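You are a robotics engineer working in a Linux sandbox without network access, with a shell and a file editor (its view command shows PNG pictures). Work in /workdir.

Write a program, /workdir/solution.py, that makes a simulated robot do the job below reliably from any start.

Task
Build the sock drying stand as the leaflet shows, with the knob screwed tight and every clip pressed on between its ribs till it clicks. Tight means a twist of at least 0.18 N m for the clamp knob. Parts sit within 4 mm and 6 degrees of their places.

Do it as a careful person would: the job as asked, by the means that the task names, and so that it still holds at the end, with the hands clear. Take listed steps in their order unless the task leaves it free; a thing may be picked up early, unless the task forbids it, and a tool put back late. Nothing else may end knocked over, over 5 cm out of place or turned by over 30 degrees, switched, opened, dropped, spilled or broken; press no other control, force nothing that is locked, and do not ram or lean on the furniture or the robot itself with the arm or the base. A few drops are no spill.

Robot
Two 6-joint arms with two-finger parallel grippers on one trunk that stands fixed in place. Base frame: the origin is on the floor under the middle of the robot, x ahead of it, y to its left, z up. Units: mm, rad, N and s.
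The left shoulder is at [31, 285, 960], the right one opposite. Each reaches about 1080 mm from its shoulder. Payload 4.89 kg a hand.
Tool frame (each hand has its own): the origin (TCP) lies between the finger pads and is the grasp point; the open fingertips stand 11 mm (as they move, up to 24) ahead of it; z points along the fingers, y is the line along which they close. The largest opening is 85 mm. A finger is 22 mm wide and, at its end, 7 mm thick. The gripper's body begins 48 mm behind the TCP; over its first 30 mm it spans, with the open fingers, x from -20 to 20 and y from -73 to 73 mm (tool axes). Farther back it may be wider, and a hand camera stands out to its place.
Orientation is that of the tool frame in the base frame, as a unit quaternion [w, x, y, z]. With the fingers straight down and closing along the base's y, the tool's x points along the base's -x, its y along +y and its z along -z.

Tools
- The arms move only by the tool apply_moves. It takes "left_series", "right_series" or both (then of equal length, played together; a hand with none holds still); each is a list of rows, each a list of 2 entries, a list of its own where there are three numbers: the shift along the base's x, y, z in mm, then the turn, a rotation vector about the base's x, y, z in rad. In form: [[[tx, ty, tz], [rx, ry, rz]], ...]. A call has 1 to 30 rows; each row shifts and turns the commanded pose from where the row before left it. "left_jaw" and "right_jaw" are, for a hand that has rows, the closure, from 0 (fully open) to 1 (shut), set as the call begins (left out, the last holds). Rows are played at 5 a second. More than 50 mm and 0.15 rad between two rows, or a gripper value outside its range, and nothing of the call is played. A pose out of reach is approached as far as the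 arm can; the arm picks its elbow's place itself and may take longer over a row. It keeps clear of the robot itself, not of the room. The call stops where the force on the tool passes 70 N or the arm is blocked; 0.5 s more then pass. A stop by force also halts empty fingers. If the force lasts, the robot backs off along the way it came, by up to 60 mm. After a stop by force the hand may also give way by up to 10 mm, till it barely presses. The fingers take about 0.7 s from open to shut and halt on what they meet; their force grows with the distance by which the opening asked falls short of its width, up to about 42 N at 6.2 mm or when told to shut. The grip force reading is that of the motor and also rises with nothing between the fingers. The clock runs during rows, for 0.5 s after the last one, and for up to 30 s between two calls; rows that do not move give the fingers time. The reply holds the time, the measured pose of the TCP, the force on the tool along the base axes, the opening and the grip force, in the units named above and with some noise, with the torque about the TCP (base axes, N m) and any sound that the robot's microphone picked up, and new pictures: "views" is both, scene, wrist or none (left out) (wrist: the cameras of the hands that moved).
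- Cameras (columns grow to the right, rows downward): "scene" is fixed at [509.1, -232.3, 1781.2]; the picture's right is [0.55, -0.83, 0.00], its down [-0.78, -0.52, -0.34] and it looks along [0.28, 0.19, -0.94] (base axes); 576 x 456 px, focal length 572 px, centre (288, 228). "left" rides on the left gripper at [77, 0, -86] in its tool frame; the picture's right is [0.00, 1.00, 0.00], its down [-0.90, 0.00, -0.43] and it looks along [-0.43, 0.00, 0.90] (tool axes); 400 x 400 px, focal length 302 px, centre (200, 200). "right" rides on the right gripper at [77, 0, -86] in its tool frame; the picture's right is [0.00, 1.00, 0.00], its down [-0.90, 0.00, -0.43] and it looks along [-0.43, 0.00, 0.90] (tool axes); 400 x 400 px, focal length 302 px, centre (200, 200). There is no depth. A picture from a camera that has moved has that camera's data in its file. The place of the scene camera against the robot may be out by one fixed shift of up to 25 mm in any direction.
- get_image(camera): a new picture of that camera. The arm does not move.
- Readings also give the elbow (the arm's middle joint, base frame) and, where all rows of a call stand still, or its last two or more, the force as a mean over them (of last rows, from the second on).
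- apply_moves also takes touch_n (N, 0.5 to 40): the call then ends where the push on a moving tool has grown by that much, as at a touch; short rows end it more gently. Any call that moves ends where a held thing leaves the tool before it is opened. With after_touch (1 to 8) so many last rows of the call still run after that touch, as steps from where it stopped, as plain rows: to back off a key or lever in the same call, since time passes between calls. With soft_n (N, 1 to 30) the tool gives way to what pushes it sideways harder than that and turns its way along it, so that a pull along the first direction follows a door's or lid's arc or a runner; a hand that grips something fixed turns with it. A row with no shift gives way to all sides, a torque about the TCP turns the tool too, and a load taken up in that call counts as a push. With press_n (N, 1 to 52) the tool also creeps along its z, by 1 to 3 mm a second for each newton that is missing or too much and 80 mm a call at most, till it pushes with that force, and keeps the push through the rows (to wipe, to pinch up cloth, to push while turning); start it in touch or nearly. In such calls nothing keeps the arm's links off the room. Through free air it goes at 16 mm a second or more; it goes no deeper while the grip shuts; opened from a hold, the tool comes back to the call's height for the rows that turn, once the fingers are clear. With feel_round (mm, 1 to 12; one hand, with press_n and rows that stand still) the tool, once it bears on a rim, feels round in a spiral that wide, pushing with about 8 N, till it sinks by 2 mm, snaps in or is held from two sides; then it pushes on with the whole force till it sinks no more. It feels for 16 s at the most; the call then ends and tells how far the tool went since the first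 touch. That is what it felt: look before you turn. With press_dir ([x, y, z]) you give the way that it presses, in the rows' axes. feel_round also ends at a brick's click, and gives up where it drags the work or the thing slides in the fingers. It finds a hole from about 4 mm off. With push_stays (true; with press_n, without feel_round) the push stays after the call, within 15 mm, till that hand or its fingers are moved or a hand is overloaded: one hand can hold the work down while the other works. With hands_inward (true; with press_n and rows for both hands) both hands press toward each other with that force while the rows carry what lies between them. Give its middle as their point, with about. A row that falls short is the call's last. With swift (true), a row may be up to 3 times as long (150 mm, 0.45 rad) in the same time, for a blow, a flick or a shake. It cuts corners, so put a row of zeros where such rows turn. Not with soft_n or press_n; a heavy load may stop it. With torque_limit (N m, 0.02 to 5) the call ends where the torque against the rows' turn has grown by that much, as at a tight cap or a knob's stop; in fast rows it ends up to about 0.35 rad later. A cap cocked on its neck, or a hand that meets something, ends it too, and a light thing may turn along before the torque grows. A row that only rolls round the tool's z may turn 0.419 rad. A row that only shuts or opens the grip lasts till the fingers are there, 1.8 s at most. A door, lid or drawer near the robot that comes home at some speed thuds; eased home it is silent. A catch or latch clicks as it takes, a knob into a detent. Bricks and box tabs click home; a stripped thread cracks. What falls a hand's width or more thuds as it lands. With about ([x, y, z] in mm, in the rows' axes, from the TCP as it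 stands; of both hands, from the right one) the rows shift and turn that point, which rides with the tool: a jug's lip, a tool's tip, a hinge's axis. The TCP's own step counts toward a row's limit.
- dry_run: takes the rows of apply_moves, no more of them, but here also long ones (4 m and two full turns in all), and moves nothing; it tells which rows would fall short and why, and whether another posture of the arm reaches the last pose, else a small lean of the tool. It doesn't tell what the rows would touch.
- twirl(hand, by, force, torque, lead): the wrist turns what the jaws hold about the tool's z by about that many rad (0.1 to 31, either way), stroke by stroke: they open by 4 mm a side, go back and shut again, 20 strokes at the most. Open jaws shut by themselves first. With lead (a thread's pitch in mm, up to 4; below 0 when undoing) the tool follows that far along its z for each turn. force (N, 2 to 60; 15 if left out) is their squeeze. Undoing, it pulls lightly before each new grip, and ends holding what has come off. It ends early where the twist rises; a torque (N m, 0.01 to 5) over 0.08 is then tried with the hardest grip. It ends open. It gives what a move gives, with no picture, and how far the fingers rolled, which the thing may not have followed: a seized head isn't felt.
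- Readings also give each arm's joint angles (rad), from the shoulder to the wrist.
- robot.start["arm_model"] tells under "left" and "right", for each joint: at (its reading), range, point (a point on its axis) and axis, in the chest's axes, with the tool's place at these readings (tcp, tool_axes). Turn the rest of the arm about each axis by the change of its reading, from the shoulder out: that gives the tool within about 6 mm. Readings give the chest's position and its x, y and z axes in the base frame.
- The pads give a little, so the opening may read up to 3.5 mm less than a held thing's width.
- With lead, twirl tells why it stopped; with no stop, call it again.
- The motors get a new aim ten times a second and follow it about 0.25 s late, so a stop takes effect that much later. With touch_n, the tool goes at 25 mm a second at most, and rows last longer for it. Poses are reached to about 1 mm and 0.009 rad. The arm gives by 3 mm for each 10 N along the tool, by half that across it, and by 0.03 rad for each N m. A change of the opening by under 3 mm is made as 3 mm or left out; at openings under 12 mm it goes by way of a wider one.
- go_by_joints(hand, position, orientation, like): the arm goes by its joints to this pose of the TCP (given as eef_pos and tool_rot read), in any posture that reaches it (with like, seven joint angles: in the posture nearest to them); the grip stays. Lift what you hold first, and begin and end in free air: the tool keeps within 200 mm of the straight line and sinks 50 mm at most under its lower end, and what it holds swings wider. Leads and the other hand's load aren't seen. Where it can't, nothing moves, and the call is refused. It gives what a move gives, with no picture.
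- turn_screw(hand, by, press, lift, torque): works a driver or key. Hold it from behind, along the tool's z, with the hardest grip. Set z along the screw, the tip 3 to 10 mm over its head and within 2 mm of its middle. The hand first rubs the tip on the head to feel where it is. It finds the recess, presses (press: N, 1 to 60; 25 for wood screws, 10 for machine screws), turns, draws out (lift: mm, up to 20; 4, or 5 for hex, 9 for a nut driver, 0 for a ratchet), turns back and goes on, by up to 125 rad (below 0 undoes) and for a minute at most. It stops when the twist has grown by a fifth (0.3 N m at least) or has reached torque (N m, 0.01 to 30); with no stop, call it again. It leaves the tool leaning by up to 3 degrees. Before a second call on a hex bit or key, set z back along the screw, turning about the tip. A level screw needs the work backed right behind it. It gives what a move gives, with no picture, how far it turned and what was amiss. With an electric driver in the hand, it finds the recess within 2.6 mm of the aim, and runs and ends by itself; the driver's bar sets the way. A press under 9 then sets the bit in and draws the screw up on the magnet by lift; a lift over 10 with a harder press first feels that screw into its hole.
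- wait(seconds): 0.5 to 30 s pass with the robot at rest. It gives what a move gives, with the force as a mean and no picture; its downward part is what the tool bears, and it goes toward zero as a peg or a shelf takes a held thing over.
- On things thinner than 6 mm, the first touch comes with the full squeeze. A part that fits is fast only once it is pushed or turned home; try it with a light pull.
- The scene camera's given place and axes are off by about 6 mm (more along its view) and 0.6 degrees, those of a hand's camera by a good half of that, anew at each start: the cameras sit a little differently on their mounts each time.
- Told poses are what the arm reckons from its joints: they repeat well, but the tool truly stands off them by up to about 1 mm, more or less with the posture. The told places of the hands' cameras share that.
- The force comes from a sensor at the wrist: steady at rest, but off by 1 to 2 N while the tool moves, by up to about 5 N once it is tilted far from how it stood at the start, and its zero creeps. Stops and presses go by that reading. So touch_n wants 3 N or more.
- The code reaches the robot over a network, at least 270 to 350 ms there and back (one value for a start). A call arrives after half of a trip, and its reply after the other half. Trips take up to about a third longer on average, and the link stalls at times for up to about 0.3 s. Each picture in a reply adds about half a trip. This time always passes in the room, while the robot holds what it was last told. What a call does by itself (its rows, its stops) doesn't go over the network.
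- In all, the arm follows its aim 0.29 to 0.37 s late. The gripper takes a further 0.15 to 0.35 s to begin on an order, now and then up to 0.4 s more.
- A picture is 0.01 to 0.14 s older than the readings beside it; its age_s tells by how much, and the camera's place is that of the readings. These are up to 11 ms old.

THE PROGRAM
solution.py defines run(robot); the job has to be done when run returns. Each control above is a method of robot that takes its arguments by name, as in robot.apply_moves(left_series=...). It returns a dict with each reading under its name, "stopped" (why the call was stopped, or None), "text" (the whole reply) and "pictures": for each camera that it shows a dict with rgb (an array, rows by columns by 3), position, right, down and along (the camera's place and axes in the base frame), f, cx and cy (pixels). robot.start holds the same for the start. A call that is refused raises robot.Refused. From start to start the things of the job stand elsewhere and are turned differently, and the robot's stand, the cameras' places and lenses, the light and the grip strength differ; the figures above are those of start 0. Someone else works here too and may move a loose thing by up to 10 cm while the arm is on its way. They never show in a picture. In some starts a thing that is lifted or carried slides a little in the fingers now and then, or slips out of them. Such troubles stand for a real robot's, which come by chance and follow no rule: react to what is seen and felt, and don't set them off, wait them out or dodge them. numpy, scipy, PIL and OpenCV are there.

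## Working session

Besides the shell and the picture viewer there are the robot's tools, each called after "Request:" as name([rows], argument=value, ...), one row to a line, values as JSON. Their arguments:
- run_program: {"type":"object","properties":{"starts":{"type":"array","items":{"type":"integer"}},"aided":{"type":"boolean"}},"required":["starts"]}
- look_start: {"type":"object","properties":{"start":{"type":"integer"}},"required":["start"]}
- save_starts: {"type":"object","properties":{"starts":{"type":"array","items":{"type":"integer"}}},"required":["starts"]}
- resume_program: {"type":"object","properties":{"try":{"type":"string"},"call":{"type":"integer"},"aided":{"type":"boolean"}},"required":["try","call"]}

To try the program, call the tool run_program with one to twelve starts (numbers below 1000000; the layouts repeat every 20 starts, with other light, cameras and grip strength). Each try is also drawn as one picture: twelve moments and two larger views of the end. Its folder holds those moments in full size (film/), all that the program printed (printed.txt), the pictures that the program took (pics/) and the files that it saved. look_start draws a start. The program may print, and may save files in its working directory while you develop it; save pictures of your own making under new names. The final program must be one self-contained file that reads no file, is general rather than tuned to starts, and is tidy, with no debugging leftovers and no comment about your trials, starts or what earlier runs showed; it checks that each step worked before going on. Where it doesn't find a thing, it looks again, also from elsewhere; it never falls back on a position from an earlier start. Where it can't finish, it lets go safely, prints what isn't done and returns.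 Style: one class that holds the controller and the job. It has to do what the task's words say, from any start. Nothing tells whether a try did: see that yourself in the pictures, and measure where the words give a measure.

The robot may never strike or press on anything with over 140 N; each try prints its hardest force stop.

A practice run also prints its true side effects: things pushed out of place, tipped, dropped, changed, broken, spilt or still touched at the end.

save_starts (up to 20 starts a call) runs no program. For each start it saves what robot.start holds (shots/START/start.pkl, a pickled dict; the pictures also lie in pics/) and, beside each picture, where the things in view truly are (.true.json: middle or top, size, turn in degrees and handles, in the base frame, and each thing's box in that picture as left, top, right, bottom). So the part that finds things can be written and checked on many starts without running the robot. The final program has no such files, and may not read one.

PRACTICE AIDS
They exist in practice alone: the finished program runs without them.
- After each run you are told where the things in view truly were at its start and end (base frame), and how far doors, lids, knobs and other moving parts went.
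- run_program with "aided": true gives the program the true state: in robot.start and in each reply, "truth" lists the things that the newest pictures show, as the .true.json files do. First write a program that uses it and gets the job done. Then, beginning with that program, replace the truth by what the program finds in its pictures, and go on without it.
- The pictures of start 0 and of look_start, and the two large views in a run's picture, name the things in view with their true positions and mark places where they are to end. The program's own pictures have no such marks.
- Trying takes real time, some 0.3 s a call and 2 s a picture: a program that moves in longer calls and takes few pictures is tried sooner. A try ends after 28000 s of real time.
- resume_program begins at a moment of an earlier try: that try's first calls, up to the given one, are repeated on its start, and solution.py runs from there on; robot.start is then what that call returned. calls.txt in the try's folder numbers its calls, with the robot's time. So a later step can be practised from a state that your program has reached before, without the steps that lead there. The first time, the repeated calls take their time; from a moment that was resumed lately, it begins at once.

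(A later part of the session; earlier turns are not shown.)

```bash
cd /workdir && cat my/sh.sh; for s in 354 363; do echo "=== $s"; n=$(grep -n "Setback" runs/021_start$s/log.txt | head -1 | cut -d: -f1); sed -n "$((n-28)),$((n+12))p" runs/021_start$s/log.txt | cut -c1-200; done
```

```text
#!/bin/bash
# sh.sh RUNDIR RANGE : compact lines of a log
sed -n "$2p" $(ls -d /workdir/runs/*_start$1/log.txt | tail -1) | sed 's/ cpu[0-9.]*//; s/ *\(left\|right\) joints allow.*//; s/, /,/g; s/stopped in row/ST/; s/(.* hand): the force.*//; s/.views.: .wrist./V/; s/.\(left\|right\)_jaw.: /j/; s/.touch_n.: 4.5/T/' | cut -c1-${3:-170}; echo
=== 354
    #152 t473.0 cpu0.0 r n13 {'touch_n': 4.5} p[715.3, -34.8, 1015.0] F[0.5, -0.2, 1.0] Tz0.03 o36.0 g32.2 stopped in row 9 (right hand): the force on the tool changed by as much as was asked; the  ri
    #153 t475.7 cpu0.0 r n13 {'touch_n': 4.5} p[713.0, -34.5, 1014.9] F[0.8, -0.6, 0.9] Tz0.0 o36.0 g32.7 stopped in row 9 (right hand): the force on the tool changed by as much as was asked; the  rig
    #154 t478.4 cpu0.0 r n13 {'touch_n': 4.5} p[714.8, -32.7, 1014.9] F[1.1, 0.0, 0.9] Tz0.01 o36.0 g32.8 stopped in row 9 (right hand): the force on the tool changed by as much as was asked; the  rig
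    #155 t481.0 cpu0.0 r n13 {'touch_n': 4.5} p[713.3, -32.1, 1015.0] F[0.6, -0.3, 1.0] Tz0.0 o36.0 g32.7 stopped in row 9 (right hand): the force on the tool changed by as much as was asked; the  rig
    #156 t483.7 cpu0.0 r n13 {'touch_n': 4.5} p[714.6, -35.2, 1014.8] F[1.2, -0.3, 0.8] Tz0.02 o36.0 g32.2 stopped in row 9 (right hand): the force on the tool changed by as much as was asked; the  ri
    #157 t486.4 cpu0.0 r n13 {'touch_n': 4.5} p[711.5, -32.8, 1014.8] F[1.0, -0.2, 1.1] Tz0.01 o36.0 g32.6 stopped in row 9 (right hand): the force on the tool changed by as much as was asked; the  ri
    #158 t489.1 cpu0.0 r n13 {'touch_n': 4.5} p[712.9, -34.3, 1014.8] F[0.5, 0.0, 1.4] Tz0.02 o36.0 g33.2 stopped in row 9 (right hand): the force on the tool changed by as much as was asked; the  rig
    #159 t491.8 cpu0.0 r n13 {'touch_n': 4.5} p[715.0, -33.5, 1015.0] F[1.1, -0.4, 1.0] Tz0.01 o36.0 g32.6 stopped in row 9 (right hand): the force on the tool changed by as much as was asked; the  ri
    #160 t494.5 cpu0.0 r n13 {'touch_n': 4.5} p[712.1, -32.2, 1015.1] F[0.7, -0.3, 1.1] Tz0.0 o36.0 g32.8 stopped in row 9 (right hand): the force on the tool changed by as much as was asked; the  rig
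    #161 t497.2 cpu0.0 r n13 {'touch_n': 4.5} p[715.8, -34.9, 1014.7] F[0.8, -0.4, 1.1] Tz0.02 o36.0 g32.7 stopped in row 9 (right hand): the force on the tool changed by as much as was asked; the  ri
    #162 t499.9 cpu0.0 r n13 {'touch_n': 4.5} p[713.7, -32.4, 1015.0] F[0.5, -0.3, 0.8] Tz0.0 o36.0 g32.2 stopped in row 9 (right hand): the force on the tool changed by as much as was asked; the  rig
    #163 t502.6 cpu0.0 r n13 {'touch_n': 4.5} p[714.5, -35.4, 1014.8] F[0.8, -0.3, 1.1] Tz0.01 o36.0 g33.1 stopped in row 9 (right hand): the force on the tool changed by as much as was asked; the  ri
    #164 t505.3 cpu0.0 r n13 {'touch_n': 4.5} p[711.9, -33.9, 1014.9] F[1.0, -0.4, 1.2] Tz0.01 o36.0 g32.9 stopped in row 9 (right hand): the force on the tool changed by as much as was asked; the  ri
    #165 t508.1 cpu0.0 r n13 {'touch_n': 4.5} p[716.3, -33.0, 1014.7] F[0.6, -0.5, 0.4] Tz0.0 o36.0 g32.7 stopped in row 9 (right hand): the force on the tool changed by as much as was asked; the  rig
    #166 t510.9 cpu0.0 r n13 {'touch_n': 4.5} p[715.9, -36.0, 1014.7] F[1.3, -0.2, 1.4] Tz0.02 o36.0 g32.5 stopped in row 10 (right hand): the force on the tool changed by as much as was asked; the ri
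    #167 t513.6 cpu0.0 r n13 {'touch_n': 4.5} p[714.5, -34.3, 1014.8] F[0.9, -0.4, 0.3] Tz0.02 o36.0 g32.4 stopped in row 10 (right hand): the force on the tool changed by as much as was asked; the ri
    #168 t516.4 cpu0.0 r n13 {'touch_n': 4.5} p[712.1, -32.1, 1014.8] F[0.6, -0.2, 0.4] Tz0.01 o36.0 g32.6 stopped in row 10 (right hand): the force on the tool changed by as much as was asked; the ri
    #169 t519.2 cpu0.0 r n13 {'touch_n': 4.5} p[713.3, -35.0, 1014.8] F[1.1, -0.2, 0.6] Tz0.03 o36.0 g32.4 stopped in row 10 (right hand): the force on the tool changed by as much as was asked; the ri
    #170 t521.9 cpu0.0 r n13 {'touch_n': 4.5} p[717.1, -34.3, 1014.7] F[0.4, -0.3, 0.8] Tz0.01 o36.0 g32.3 stopped in row 9 (right hand): the force on the tool changed by as much as was asked; the  ri
    #171 t524.6 cpu0.0 r n13 {'touch_n': 4.5} p[714.2, -32.0, 1014.9] F[0.9, -0.3, 0.6] Tz0.01 o36.0 g33.2 stopped in row 9 (right hand): the force on the tool changed by as much as was asked; the  ri
    #172 t527.3 cpu0.0 r n13 {'touch_n': 4.5} p[712.5, -33.2, 1014.9] F[1.2, -0.2, 0.5] Tz0.03 o36.0 g33.3 stopped in row 9 (right hand): the force on the tool changed by as much as was asked; the  ri
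    #173 t530.0 cpu0.0 r n13 {'touch_n': 4.5} p[713.1, -30.9, 1014.8] F[0.6, -0.2, 0.7] Tz0.01 o36.0 g32.9 stopped in row 9 (right hand): the force on the tool changed by as much as was asked; the  ri
    #174 t532.7 cpu0.0 r n13 {'touch_n': 4.5} p[714.5, -32.7, 1014.5] F[0.9, -0.6, 0.8] Tz0.01 o36.0 g32.9 stopped in row 9 (right hand): the force on the tool changed by as much as was asked; the  ri
    #175 t535.4 cpu0.0 r n13 {'touch_n': 4.5} p[711.8, -31.9, 1014.7] F[0.8, -0.3, 0.8] Tz0.0 o36.0 g32.7 stopped in row 9 (right hand): the force on the tool changed by as much as was asked; the  rig
    #176 t538.1 cpu0.0 r n13 {'touch_n': 4.5} p[713.9, -35.9, 1014.8] F[1.1, -0.5, 1.6] Tz0.01 o36.0 g33.0 stopped in row 9 (right hand): the force on the tool changed by as much as was asked; the  ri
  push_home knob@[710.0, -33.0, 983.0] -> False err[11.0, -10.0, -20.3] yaw-14/51.0 tilt0/0
    #177 t539.5 cpu0.0 r n2 {} p[713.6, -35.7, 1015.6] F[1.1, -0.3, 0.7] Tz0.02 o36.0 g32.7  right joints allow a turn about the tool's z of: [5.236, -0.698]
    #178 t541.2 cpu0.0 r n4 {'touch_n': 4.5} p[713.6, -35.7, 1028.8] F[0.8, -0.2, -0.5] Tz0.01 o36.0 g32.2  right joints allow a turn about the tool's z of: [5.236, -0.698]
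!! Setback: the knob does not go into its seat.
put_away right
set_down right [719.8, -283.3, 740.0] hd0.0 up[0.0, 0.0, 1.0]
    #179 t544.9 cpu0.2 r n13 {'views': 'wrist'} p[724.1, -285.3, 844.4] F[1.2, -0.2, 0.1] Tz0.01 o36.0 g32.6  right joints allow a turn about the tool's z of: [5.76, -0.175]
  see_held knob@[721.0, -286.0, 814.0] -> None err[-1.4, -1.6, 1.3] yaw0/65.0 tilt0/0
    #180 t549.8 cpu0.2 r n18 {'touch_n': 4.5} p[723.8, -282.6, 771.5] F[0.9, -0.4, 1.2] Tz0.0 o36.0 g32.9 stopped in row 18 (right hand): the force on the tool changed by as much as was asked; the rig
    #181 t551.3 cpu0.0 r n1 {'right_jaw': 0.38} p[723.8, -282.6, 771.5] F[0.7, -0.4, 0.4] Tz0.01 o52.4 g0.0  right joints allow a turn about the tool's z of: [5.76, -0.175]
    #182 t553.5 cpu0.0 r n6 {'views': 'wrist'} p[738.1, -289.2, 829.3] F[0.8, 0.2, 0.1] Tz0.0 o52.4 g0.1  right joints allow a turn about the tool's z of: [5.76, -0.175]
  refit knob@[718.0, -283.0, 740.0] -> fit(n87 s0.82 w0.75) err[-3.0, -2.2, 0.0] yaw9/64.0 tilt0/0
search 
  found_seated knob@[718.0, -283.0, 740.0] -> False err[-3.0, -2.2, 0.0] yaw9/64.0 tilt0/0
    #183 t555.9 cpu0.1 r n6 {'views': 'wrist', 'right_jaw': 0.0} p[717.9, -282.8, 962.1] F[0.7, 0.1, -0.5] Tz0.0 o85.3 g0.1  right joints allow a turn about the tool's z of: [5.411, -0.698]
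    #184 t560.5 cpu0.3 r n16 {'views': 'wrist', 'right_jaw': 0.0} p[646.4, -345.9, 866.5] F[1.0, 1.5, -1.0] Tz-0.03 o85.3 g0.1  right joints allow a turn about the tool's z of: [4.014, -1.92]
=== 363
    #85 t267.2 cpu0.1 r n16 {'views': 'wrist'} p[804.8, -13.7, 1034.0] F[0.0, -0.2, -0.8] Tz-0.02 o12.1 g24.7  right joints allow a turn about the tool's z of: [2.443, -3.491]
  see_held arm@[782.0, -9.0, 1006.0] -> None err[1.2, 0.1, 0.9] yaw-12/-12.0 tilt0/1
  refit pole@[763.0, -1.0, 752.0] -> fit(n401 s0.88 w0.80) err[0.5, 0.0, -0.5] yaw-12/167.0 tilt1/1
  refit hub@[760.0, -3.0, 930.0] -> fit(n401 s0.88 w0.80) err[1.4, -0.5, 0.0] yaw168/-13.0 tilt3/3
  refit arm@[739.0, 2.0, 953.0] -> fit(n25 s1.00 w1.00) err[1.1, -1.6, -2.7] yaw168/167.0 tilt7/6
  refit arm@[763.0, 17.0, 954.0] -> fit(n88 s0.97 w0.89) err[0.2, -0.2, -0.5] yaw78/77.0 tilt4/4
  refit arm@[754.0, -22.0, 954.0] -> fit(n94 s0.93 w0.78) err[1.5, -0.7, -1.5] yaw-102/-103.0 tilt5/4
    #86 t269.3 cpu0.2 r n4 {} p[800.5, -11.0, 1008.8] F[-0.1, -0.2, -0.4] Tz-0.01 o12.1 g25.2  right joints allow a turn about the tool's z of: [2.443, -3.491]
    #87 t270.6 cpu0.0 r n2 {'touch_n': 4.5} p[800.4, -11.3, 1005.8] F[0.1, -0.1, -0.7] Tz-0.02 o12.1 g24.4  right joints allow a turn about the tool's z of: [2.443, -3.491]
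    #88 t273.0 cpu0.0 r n14 {'touch_n': 4.5} p[800.4, -11.9, 999.6] F[1.3, 0.1, -1.4] Tz-0.04 o12.1 g24.9 stopped in row 8 (right hand): the force on the tool changed by as much as was asked; the  rig
    #89 t275.9 cpu0.0 r n17 {'touch_n': 4.5} p[798.3, -10.9, 1003.0] F[-0.3, -0.4, 0.4] Tz-0.01 o12.1 g24.8 stopped in row 10 (right hand): the force on the tool changed by as much as was asked; the r
    #90 t280.2 cpu0.0 r n17 {'touch_n': 4.5} p[801.2, -11.2, 982.9] F[-0.2, -0.5, 0.9] Tz0.0 o12.1 g24.6 stopped in row 17 (right hand): the force on the tool changed by as much as was asked; the righ
  push_home arm@[778.0, -6.0, 955.0] -> True err[-2.1, 2.5, -49.8] yaw-12/-12.0 tilt0/1
    #91 t281.7 cpu0.0 r n1 {'right_jaw': 0.65} p[801.2, -11.2, 983.1] F[-0.2, -0.5, -0.4] Tz0.0 o30.0 g0.1  right joints allow a turn about the tool's z of: [2.443, -3.491]
    #92 t283.6 cpu0.0 r n5 {'views': 'wrist'} p[789.0, -8.6, 1028.9] F[0.2, 0.3, -0.7] Tz-0.04 o30.0 g0.0  right joints allow a turn about the tool's z of: [2.443, -3.665]
  refit pole@[762.0, -1.0, 752.0] -> fit(n496 s0.75 w0.74) err[0.8, 0.9, -0.5] yaw-12/167.0 tilt1/0
  refit hub@[763.0, -3.0, 930.0] -> fit(n484 s0.81 w0.74) err[0.9, 0.2, -0.0] yaw168/-13.0 tilt1/0
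  refit arm@[743.0, 1.0, 954.0] -> fit(n47 s1.00 w1.00) err[0.8, -1.0, -2.4] yaw168/167.0 tilt5/3
  refit arm@[767.0, 17.0, 954.0] -> fit(n97 s0.96 w0.67) err[-0.2, 0.5, 0.3] yaw78/77.0 tilt2/3
  refit arm@[759.0, -23.0, 954.0] -> fit(n99 s0.93 w0.73) err[3.2, -0.3, -2.1] yaw-102/-103.0 tilt4/3
  refit arm@[782.0, -7.0, 954.0] -> fit(n75 s0.98 w0.92) err[1.1, 1.1, 2.8] yaw-12/-13.0 tilt1/3
  fit_seated arm@[782.0, -7.0, 954.0] -> fit(n75 s0.97 w0.65) err[1.1, 1.1, 2.8] yaw-12/-13.0 tilt1/3
carry_out plan(knob@[720.0, -203.0, 740.0] up[-0.0, -0.0, 1.0] right w34.5 dir[0.0, -0.0, -1.0] cost0.5 seat@[763.0, -3.0, 976.0])
    #93 t288.0 cpu0.4 r n15 {'views': 'wrist', 'right_jaw': 0.38} p[720.3, -203.1, 902.1] F[0.4, -0.1, 0.2] Tz0.01 o53.0 g0.1  right joints allow a turn about the tool's z of: [4.014, -1.92]
  refit knob@[719.0, -203.0, 740.0] -> fit(n64 s0.95 w0.89) err[-0.3, 1.4, 0.0] yaw3/-78.0 tilt0/0
take right knob@[719.0, -203.0, 740.0] .
    #94 t290.9 cpu0.1 r n29 {'touch_n': 4.5} p[719.0, -202.6, 874.1] F[-0.5, -0.8, 0.6] Tz-0.01 o53.0 g0.1 stopped in row 9 (right hand): the force on the tool changed by as much as was asked; the  ri
    #95 t292.4 cpu0.0 r n3 {} p[718.7, -202.3, 902.6] F[0.1, -0.3, -0.5] Tz-0.01 o53.0 g0.0  right joints allow a turn about the tool's z of: [4.014, -1.92]
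!! Setback: the fingers did not get the knob.
search 
  found_seated knob@[719.0, -203.0, 740.0] -> False err[-0.3, 1.4, 0.0] yaw3/-78.0 tilt0/0
    #96 t294.4 cpu0.1 r n5 {'views': 'wrist', 'right_jaw': 0.0} p[718.5, -203.1, 961.3] F[0.3, -0.1, -0.6] Tz0.0 o85.0 g0.0  right joints allow a turn about the tool's z of: [4.363, -1.571]
    #97 t298.8 cpu0.3 r n15 {'views': 'wrist', 'right_jaw': 0.0} p[660.6, -167.4, 885.7] F[0.5, -0.9, -0.9] Tz-0.02 o85.0 g0.1  right joints allow a turn about the tool's z of: [2.793, -3.316]
  second_look knob@[718.0, -203.0, 740.0] -> [721.3, -203.8, 740.0] hd13.4 up[0.0, -0.0, 1.0] err[-0.9, 1.0, -0.0] yaw16/-78.0 tilt0/0
  restore knob@[721.0, -204.0, 740.0] -> None err[2.3, 0.2, 0.0] yaw13/-78.0 tilt0/0
carry_out plan(knob@[721.0, -204.0, 740.0] up[0.0, -0.0, 1.0] right w34.5 dir[0.0, -0.0, -1.0] cost0.6 seat@[763.0, -3.0, 976.0])
    #98 t301.9 cpu0.3 r n9 {'views': 'wrist', 'right_jaw': 0.38} p[721.6, -203.9, 901.5] F[0.2, -0.5, -0.1] Tz0.0 o53.0 g0.1  right joints allow a turn about the tool's z of: [3.491, -2.443]
  refit knob@[719.0, -203.0, 740.0] -> fit(n64 s0.97 w0.94) err[0.4, 1.2, 0.0] yaw12/-78.0 tilt0/0
take right knob@[719.0, -203.0, 740.0] .
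    #99 t308.9 cpu0.1 r n29 {'touch_n': 4.5} p[719.9, -202.9, 769.5] F[0.3, 0.4, 0.0] Tz0.01 o53.0 g0.0  right joints allow a turn about the tool's z of: [3.491, -2.443]
    #100 t310.4 cpu0.0 r n1 {'right_jaw': 1.0} p[719.9, -202.8, 769.7] F[0.3, 0.2, 0.0] Tz0.01 o33.5 g24.9  right joints allow a turn about the tool's z of: [3.491, -2.443]
```

```bash
cd /workdir && n=$(grep -n "Setback" runs/021_start354/log.txt | head -1 | cut -d: -f1); grep -n "carry_out plan(knob" runs/021_start354/log.txt | cut -c1-200; m=$(grep -n "carry_out plan(knob" runs/021_start354/log.txt | head -1 | cut -d: -f1); my/sh.sh 354 "$m,$((n-28))" 130 | head -90
```

```text
211:carry_out plan(knob@[701.0, -202.0, 740.0] up[-0.0, 0.0, 1.0] right w34.5 dir[-0.25, 0.08, -0.97] cost0.5 seat@[713.0, -32.0, 975.0])
319:carry_out plan(knob@[723.0, -279.0, 740.0] up[0.0, 0.0, 1.0] right w34.5 dir[0.0, 0.0, -1.0] cost0.7 seat@[710.0, -31.0, 975.0])
carry_out plan(knob@[701.0,-202.0,740.0] up[-0.0,0.0,1.0] right w34.5 dir[-0.25,0.08,-0.97] cost0.5 seat@[713.0,-32.0,975.0])
    #106 t353.3 r n12 {V,j0.38} p[719.0,-208.1,829.0] F[1.0,-0.4,0.0] Tz-0.01 o53.2 g0.1
  refit knob@[695.0,-204.0,740.0] -> fit(n85 s0.83 w0.74) err[-3.0,-1.5,0.0] yaw-8/58.0 tilt0/0
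take right knob@[695.0,-204.0,740.0] .
    #107 t357.6 r n16 {T} p[699.4,-206.3,773.0] F[0.9,-0.4,0.6] Tz0.0 o53.2 g0.0
    #108 t360.0 r n1 {j1.0} p[699.5,-206.3,772.1] F[0.8,-0.1,0.4] Tz0.03 o36.0 g32.9
seat_part right . [698.4,-206.4,891.8] hd150.0 up[-0.26,0.0,-0.97]
    #109 t364.5 r n17 {V} p[704.6,-26.2,1034.5] F[0.7,-0.4,0.2] Tz-0.01 o36.0 g33.1
  see_held knob@[701.0,-23.0,1002.0] -> None err[-1.3,1.7,0.4] yaw-14/51.0 tilt0/0
  refit pole@[712.0,-30.0,752.0] -> fit(n496 s0.87 w0.77) err[-2.5,-1.3,-0.5] yaw76/-103.0 tilt1/0
  refit hub@[709.0,-31.0,930.0] -> fit(n466 s0.92 w0.82) err[-2.7,-2.0,-0.0] yaw166/-13.0 tilt0/0
  refit arm@[714.0,-11.0,954.0] -> fit(n142 s0.94 w0.77) err[-1.8,-1.2,0.5] yaw76/77.0 tilt2/3
  refit arm@[705.0,-51.0,954.0] -> fit(n104 s0.94 w0.71) err[-3.0,-1.7,-0.2] yaw-104/-103.0 tilt3/3
  refit arm@[729.0,-35.0,954.0] -> fit(n77 s0.97 w0.97) err[-3.0,-2.1,-1.4] yaw-14/-13.0 tilt4/3
  refit arm@[690.0,-26.0,954.0] -> fit(n14 s0.73 w0.73) err[-3.2,-1.1,-0.4] yaw166/167.0 tilt3/3
    #110 t367.0 r n4 {} p[713.0,-33.5,1020.9] F[0.4,0.0,0.1] Tz-0.01 o36.0 g32.9
    #111 t368.3 r n2 {T} p[712.8,-33.7,1017.2] F[0.3,-0.1,0.0] Tz0.0 o36.0 g32.5
    #112 t370.4 r n10 {T} p[713.1,-33.7,1015.2] F[0.8,-0.5,0.8] Tz0.01 o36.0 g32.7 ST 6 
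    #113 t373.1 r n13 {T} p[711.5,-32.8,1015.4] F[0.5,-0.5,1.3] Tz0.0 o36.0 g32.8 ST 9 
    #114 t375.7 r n13 {T} p[714.8,-34.1,1015.1] F[0.4,-0.6,0.8] Tz-0.02 o36.0 g33.0 ST 9 
    #115 t378.3 r n13 {T} p[712.2,-32.8,1015.3] F[1.1,-0.2,1.2] Tz0.01 o36.0 g33.1 ST 9 
    #116 t381.0 r n13 {T} p[713.6,-34.6,1015.1] F[1.3,-0.4,0.9] Tz-0.01 o36.0 g33.0 ST 9 
    #117 t383.7 r n13 {T} p[714.2,-33.4,1015.1] F[0.6,-0.3,1.0] Tz0.0 o36.0 g32.3 ST 9 
    #118 t386.4 r n13 {T} p[712.2,-34.3,1015.2] F[0.9,-0.2,1.2] Tz0.02 o36.0 g32.5 ST 9 
    #119 t389.1 r n13 {T} p[713.2,-32.5,1015.2] F[0.7,-0.4,0.7] Tz0.0 o36.0 g33.1 ST 9 
    #120 t391.8 r n13 {T} p[714.1,-34.9,1015.1] F[0.4,-0.2,1.0] Tz0.0 o36.0 g32.9 ST 9 
    #121 t394.5 r n13 {T} p[712.2,-32.0,1015.2] F[1.0,-0.4,0.9] Tz0.0 o36.0 g32.7 ST 9 
    #122 t397.2 r n13 {T} p[711.7,-33.5,1015.1] F[0.8,-0.5,0.7] Tz0.01 o36.0 g32.8 ST 9 
    #123 t399.9 r n13 {T} p[712.4,-35.1,1015.3] F[0.5,-0.2,0.8] Tz0.0 o36.0 g33.1 ST 9 
    #124 t402.5 r n13 {T} p[714.0,-32.2,1015.3] F[0.8,-0.1,0.8] Tz-0.01 o36.0 g32.7 ST 9 
    #125 t405.2 r n13 {T} p[713.2,-33.7,1015.2] F[0.8,-0.2,1.1] Tz0.01 o36.0 g32.6 ST 9 
    #126 t408.0 r n13 {T} p[714.9,-35.5,1015.1] F[0.9,-0.7,1.4] Tz0.0 o36.0 g32.6 ST 10 
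    #127 t410.7 r n13 {T} p[711.3,-32.6,1015.0] F[0.6,-0.5,1.2] Tz0.0 o36.0 g32.8 ST 9 
    #128 t413.4 r n13 {T} p[713.3,-35.0,1015.1] F[0.8,-0.5,0.7] Tz0.0 o36.0 g32.5 ST 9 
    #129 t416.1 r n13 {T} p[715.2,-34.0,1015.0] F[1.1,-0.6,0.8] Tz0.01 o36.0 g33.3 ST 9 
    #130 t418.9 r n13 {T} p[710.6,-34.1,1015.2] F[0.5,-0.4,1.1] Tz-0.02 o36.0 g32.1 ST 9 
    #131 t421.6 r n13 {T} p[711.7,-31.8,1015.1] F[0.9,-0.4,1.0] Tz0.01 o36.0 g32.8 ST 9 
    #132 t424.3 r n13 {T} p[713.1,-35.5,1015.0] F[0.5,-0.2,1.0] Tz0.0 o36.0 g32.9 ST 9 
    #133 t427.0 r n13 {T} p[713.3,-31.4,1015.3] F[1.1,-0.2,0.9] Tz0.01 o36.0 g33.1 ST 9 
    #134 t429.7 r n13 {T} p[715.0,-32.9,1014.9] F[1.0,-0.4,0.9] Tz0.02 o36.0 g33.0 ST 9 
    #135 t432.4 r n13 {T} p[710.1,-32.5,1015.0] F[1.0,-0.8,1.2] Tz0.0 o36.0 g33.4 ST 10 
    #136 t435.1 r n13 {T} p[713.6,-33.2,1015.1] F[0.5,-0.5,1.5] Tz-0.01 o36.0 g32.8 ST 9 
    #137 t437.9 r n13 {T} p[713.7,-36.2,1015.0] F[0.9,-0.7,0.6] Tz-0.01 o36.0 g32.6 ST 10 
    #138 t440.5 r n13 {T} p[715.4,-35.1,1015.2] F[0.8,-0.3,1.3] Tz0.02 o36.0 g32.8 ST 9 
    #139 t443.3 r n13 {T} p[712.2,-34.0,1014.9] F[0.8,-0.3,1.2] Tz0.0 o36.0 g32.9 ST 10 
    #140 t446.1 r n13 {T} p[711.0,-31.4,1015.0] F[0.8,-0.3,0.7] Tz0.0 o36.0 g32.3 ST 10 
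    #141 t448.9 r n13 {T} p[711.0,-33.4,1014.9] F[0.5,0.0,0.7] Tz0.01 o36.0 g32.9 ST 10 
  push_home knob@[707.0,-30.0,983.0] -> False err[5.0,-5.5,-19.2] yaw-13/51.0 tilt0/0
    #142 t450.2 r n2 {} p[711.1,-33.4,1014.9] F[0.7,-0.1,0.4] Tz0.02 o36.0 g32.7
    #143 t452.0 r n4 {T} p[710.9,-33.5,1029.3] F[0.9,-0.4,0.2] Tz0.0 o36.0 g33.4
    #144 t453.8 r n4 {V} p[700.6,-24.2,1035.0] F[1.0,-0.1,0.0] Tz0.0 o36.0 g32.0
  see_held knob@[697.0,-22.0,1003.0] -> None err[-2.3,1.5,-0.1] yaw-13/51.0 tilt0/0
  refit pole@[711.0,-31.0,752.0] -> fit(n489 s0.89 w0.84) err[-2.5,-1.7,0.5] yaw77/-104.0 tilt0/0
  refit hub@[710.0,-31.0,930.0] -> fit(n462 s0.91 w0.88) err[-3.0,-1.1,-0.0] yaw166/-14.0 tilt0/0
  refit arm@[714.0,-11.0,954.0] -> fit(n135 s0.98 w0.86) err[-1.9,-1.3,0.7] yaw75/76.0 tilt2/3
  refit arm@[705.0,-51.0,954.0] -> fit(n103 s0.94 w0.73) err[-3.4,-1.7,-0.3] yaw-104/-104.0 tilt3/3
  refit arm@[730.0,-36.0,954.0] -> fit(n71 s0.98 w0.97) err[-3.3,-2.2,-2.1] yaw-14/-14.0 tilt4/3
  refit arm@[691.0,-26.0,954.0] -> fit(n17 s0.84 w0.83) err[-2.4,-1.0,-0.5] yaw166/166.0 tilt3/3
    #145 t456.2 r n4 {} p[713.8,-33.7,1021.0] F[0.7,-0.1,1.1] Tz0.01 o36.0 g33.4
    #146 t457.5 r n2 {T} p[713.9,-34.2,1016.6] F[0.7,-0.1,0.4] Tz0.02 o36.0 g32.9
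    #147 t459.5 r n10 {T} p[713.9,-33.7,1015.1] F[0.6,-0.2,0.6] Tz0.01 o36.0 g32.7 ST 6 
    #148 t462.2 r n13 {T} p[715.4,-33.9,1014.9] F[0.8,-0.8,1.4] Tz-0.01 o36.0 g33.1 ST 9 
    #149 t464.9 r n13 {T} p[712.8,-32.8,1014.9] F[1.1,-0.8,1.1] Tz0.01 o36.0 g32.7 ST 9 
    #150 t467.6 r n13 {T} p[714.2,-34.1,1015.0] F[1.1,-0.5,1.4] Tz0.0 o36.0 g32.8 ST 9 
    #151 t470.2 r n13 {T} p[713.7,-33.4,1015.0] F[1.2,-0.3,1.2] Tz0.01 o36.0 g32.5 ST 9 
    #152 t473.0 r n13 {T} p[715.3,-34.8,1015.0] F[0.5,-0.2,1.0] Tz0.03 o36.0 g32.2 ST 9 
```

```bash
cd /workdir && cat my/tr.py; python my/tr.py 363 arm 92 98 2>&1 | cut -c1-220 | head -40; sed -n 1,120p src/c_plan.py
```

```text
"""tr.py START name lo hi : truth of the nearest thing to the TCP"""
import sys,pickle,glob,numpy as np
d=sorted(glob.glob(f'/workdir/runs/*_start{sys.argv[1]}'))[-1] if '_' not in sys.argv[1] else '/workdir/runs/'+sys.argv[1]
f=open(d+'/replies.pkl','rb'); pickle.load(f)
lo,hi=int(sys.argv[3]),int(sys.argv[4])
while True:
    try: r=pickle.load(f)
    except EOFError: break
    if lo<=r['n']<=hi:
        T=r.get('truth'); T=T['things'] if isinstance(T,dict) else T
        h='left' if 'left_series' in r['args'] else 'right'
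        p=np.array(r[h+'_eef_pos'])
        c=[t for t in T or [] if sys.argv[2] in t['name']]
        t=min(c,key=lambda t:np.linalg.norm(p-t['centre'])) if c else None
        print(r['n'],p,r[h+'_contact_force'],r[h+'_wrist_torque'],bool(r['pictures']),t and (t['name'],t['centre'],t['yaw'],t['tilt']))
92 [ 789.    -8.6 1028.9] [0.2, 0.3, -0.7] [-0.01, -0.04, -0.04] True ('arm hub', [762.0, -3.0, 942.0], -13.0, 0)
93 [ 720.3 -203.1  902.1] [0.4, -0.1, 0.2] [0.04, 0.02, 0.01] True ('stand arm', [743.0, -83.0, 950.0], -103.0, 3)
94 [ 719.  -202.6  874.1] [-0.5, -0.8, 0.6] [0.16, -0.06, -0.01] False ('stand arm', [743.0, -84.0, 947.0], -103.0, 5)
95 [ 718.7 -202.3  902.6] [0.1, -0.3, -0.5] [0.06, 0.01, -0.01] False ('stand arm', [743.0, -83.0, 950.0], -103.0, 3)
96 [ 718.5 -203.1  961.3] [0.3, -0.1, -0.6] [0.05, 0.04, 0.0] True ('stand arm', [744.0, -82.0, 950.0], -103.0, 3)
97 [ 660.6 -167.4  885.7] [0.5, -0.9, -0.9] [0.15, -0.03, -0.02] True ('stand arm', [744.0, -82.0, 950.0], -103.0, 3)
98 [ 721.6 -203.9  901.5] [0.2, -0.5, -0.1] [0.1, 0.02, 0.0] True ('stand arm', [744.0, -82.0, 950.0], -103.0, 3)


# ---------------------------------------------------------------------------- the robot's arms

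UPPER_ARM, FOREARM, SIDESTEP, WRIST, HAND = 425.0, 392.0, 134.0, 100.0, 242.0
SPARE = np.array([0.1, 0.1, 0.28, 0.15, 0.1, 0.15])      # joint travel that a plan leaves for corrections
STRETCHED = SPARE * (1, 1, 0.25, 1, 1, 1)                # the same for a part that lies far off
ROW_SHIFT, ROW_TURN, ROW_ROLL, MOST_ROWS = 46.0, 0.138, 0.4, 30
FREE = 12.0                # clearance of fast moves
ANY_OPENING = (10, 48, 85)    # the empty fingers may open or shut wherever a fast move begins or ends
CRUISE = TABLE + 55        # no loose part stands higher than this
STRAYS = np.random.default_rng(0).normal(size=(40, 6)) * np.geomspace(0.05, 0.4, 40)[:, None]


def make_arm(start, hand):
    """An arm's data.  The left arm is worked out as the mirror image of the right one."""
    model = start["arm_model"][hand]
    limits = np.delete(model["range"], 2, 0) + (0.04, -0.04)
    limits[4] = 0.25, 2.8
    return Record(name=hand, base=np.add(start["chest position"], model["point"][0]), limits=limits,
                  mirror=np.array([1, -1 if hand == "left" else 1, 1]), mount=0 * X, part=None)


def dot(a, b):
    return (a * b).sum(-1)


def swung(angle, first, second):
    """The directions at these angles from a first axis towards a second one."""
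    return np.cos(angle)[..., None] * first + np.sin(angle)[..., None] * second


def solve(arm, tools, spare=0.0):
    """The joint angles for tool poses, with the elbow up; nan where a pose is out of range."""
    tools = np.asarray(tools)
    across, pointing = tools[..., :3, 0] * arm.mirror, tools[..., :3, 2] * arm.mirror
    wrist = (tools[..., :3, 3] - arm.base) * arm.mirror - HAND * pointing
    with np.errstate(invalid="ignore"):
        heading = np.arctan2(wrist[..., 1], wrist[..., 0]) - np.arcsin(SIDESTEP / apart(wrist, 0))
        out, side = swung(heading, X, Y), swung(heading, Y, -X)
        pitch = np.arctan2(-dot(pointing, out), -pointing[..., 2])
        axis = swung(pitch, out, -Z)
        far, high = dot(wrist - WRIST * axis, out), (wrist - WRIST * axis)[..., 2]
        elbow = np.arccos((far ** 2 + high ** 2 - UPPER_ARM ** 2 - FOREARM ** 2) / (2 * UPPER_ARM * FOREARM))
        shoulder = np.arctan2(far, high) - np.arctan2(FOREARM * np.sin(elbow), UPPER_ARM + FOREARM * np.cos(elbow))
        roll = np.arctan2(dot(np.cross(across, axis), pointing), -dot(across, axis))
        joints = np.stack([heading, shoulder, elbow, shoulder + elbow - pitch,
                           np.arccos(dot(pointing, side)), roll], -1)
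        within = ((joints > arm.limits[:, 0] + spare) & (joints < arm.limits[:, 1] - spare)).all(-1)
    return np.where(within[..., None], joints, np.nan)


def forward(arm, joints):
    """The tool poses for rows of joint angles, and spheres (x, y, z, radius) that cover the links."""
    heading, shoulder, elbow, wrist, bend, roll = np.atleast_2d(joints).T
    out, side, pitch = swung(heading, X, Y), swung(heading, Y, -X), shoulder + elbow - wrist
    upper, fore = UPPER_ARM * swung(shoulder, Z, out), FOREARM * swung(shoulder + elbow, Z, out)
    axis, pointing = swung(pitch, out, -Z), swung(bend, side, swung(pitch, -Z, -out))
    across = swung(roll, -axis, np.cross(axis, pointing)) * arm.mirror
    knuckle = upper + fore + SIDESTEP * side
    tools = np.tile(np.eye(4), (len(heading), 1, 1))
    tools[:, :3] = np.stack([across, np.cross(pointing * arm.mirror, across), pointing * arm.mirror,
                             arm.base + (knuckle + WRIST * axis + HAND * pointing) * arm.mirror], -1)
    links = ([(k * upper + 138 * side, 70) for k in (0.5, 0.75, 1)]
             + [(upper + k * fore + 7 * side, 62 - 12 * k) for k in np.linspace(0, 1, 9)]
             + [(knuckle - k * side, 52) for k in (160, 90, 45)] + [(knuckle + k * axis, 52) for k in (-30, 10, 55)])
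    return tools, np.stack([np.column_stack([arm.base + centre * arm.mirror, np.full(len(centre), radius)])
                            for centre, radius in links], 1)


@functools.lru_cache(maxsize=None)
def hand_spheres(opening):
    """Spheres that cover the gripper, its camera and the last joint, in tool axes."""
    inner, tip = opening / 2, fingertip(opening)
    half = ([(x, inner + 3.75, tip - z, 3.75) for x in (-7, 0, 7) for z in (3.75, 12, 22, 32)]
            + [(x, inner + 10, tip - z, 8) for x in (-4, 4) for z in (16, 28)]
            + [(0, inner + 19, tip - 44, 17), (0, 25, -68, 23), (0, 53, -68, 24), (0, 38, -95, 32)])
    return np.array(half + [(x, -y, z, radius) for x, y, z, radius in half]
                    + [(0, 0, -70, 23), (66, 0, -100, 33), (86, 0, -103, 33)]
                    + [(*centre, 14) for centre in drum(38, (-89,), 12)]
                    + [(0, 0, -z, 49) for z in (105, 140, 175, 210, 245, 275)])


@functools.lru_cache(maxsize=None)
def part_points(kind):
    """Points all along a part's edges."""
    edges = SHAPES[kind].edges
    points = np.vstack([np.linspace(a, b, 2 + int(norm(b - a) / 10)) for a, b in zip(edges.a, edges.b)])
    return points[np.unique(np.round(points / 7) + 0.0, axis=0, return_index=True)[1]]


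def body(arm, joints, opening, load=None):
    """For each row of joint angles, the spheres of the whole arm and of a load (kind, pose in the tool).

    With several openings, the fingers are covered at each of them.
    """
    tools, links = forward(arm, joints)
    own = np.vstack([hand_spheres(round(each)) for each in np.atleast_1d(opening)])
    if load:
        own = np.vstack([own, np.pad(placed(load[1], part_points(load[0])), ((0, 0), (0, 1)))])
    centres = own[:, :3] @ tools[:, :3, :3].transpose(0, 2, 1) + tools[:, None, :3, 3]
    return np.hstack([np.dstack([centres, np.tile(own[:, 3], (len(tools), 1))]), links])


def clearance(spheres, things, other=None, floor=TABLE):
    """For each row of spheres, its least gap to a floor, to things and to the other arm's spheres."""
    centres, radii = spheres[..., :3], spheres[..., 3]
    gaps = centres[..., 2] - radii - floor
    for thing in things:
        way = centres - middle_of(thing)
        near = dot(way, way) < (radii + thing.shape.radius + 2 * FREE) ** 2
        if near.any():
            gaps[near] = np.minimum(gaps[near], distance_to(thing, centres[near]) - radii[near])
    if other is not None:
        ways = cdist(centres.reshape(-1, 3), other[:, :3]) - other[:, 3]
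        gaps = np.minimum(gaps, ways.min(1).reshape(gaps.shape) - radii)
    return gaps.min(1)


def rows_needed(tools):
```

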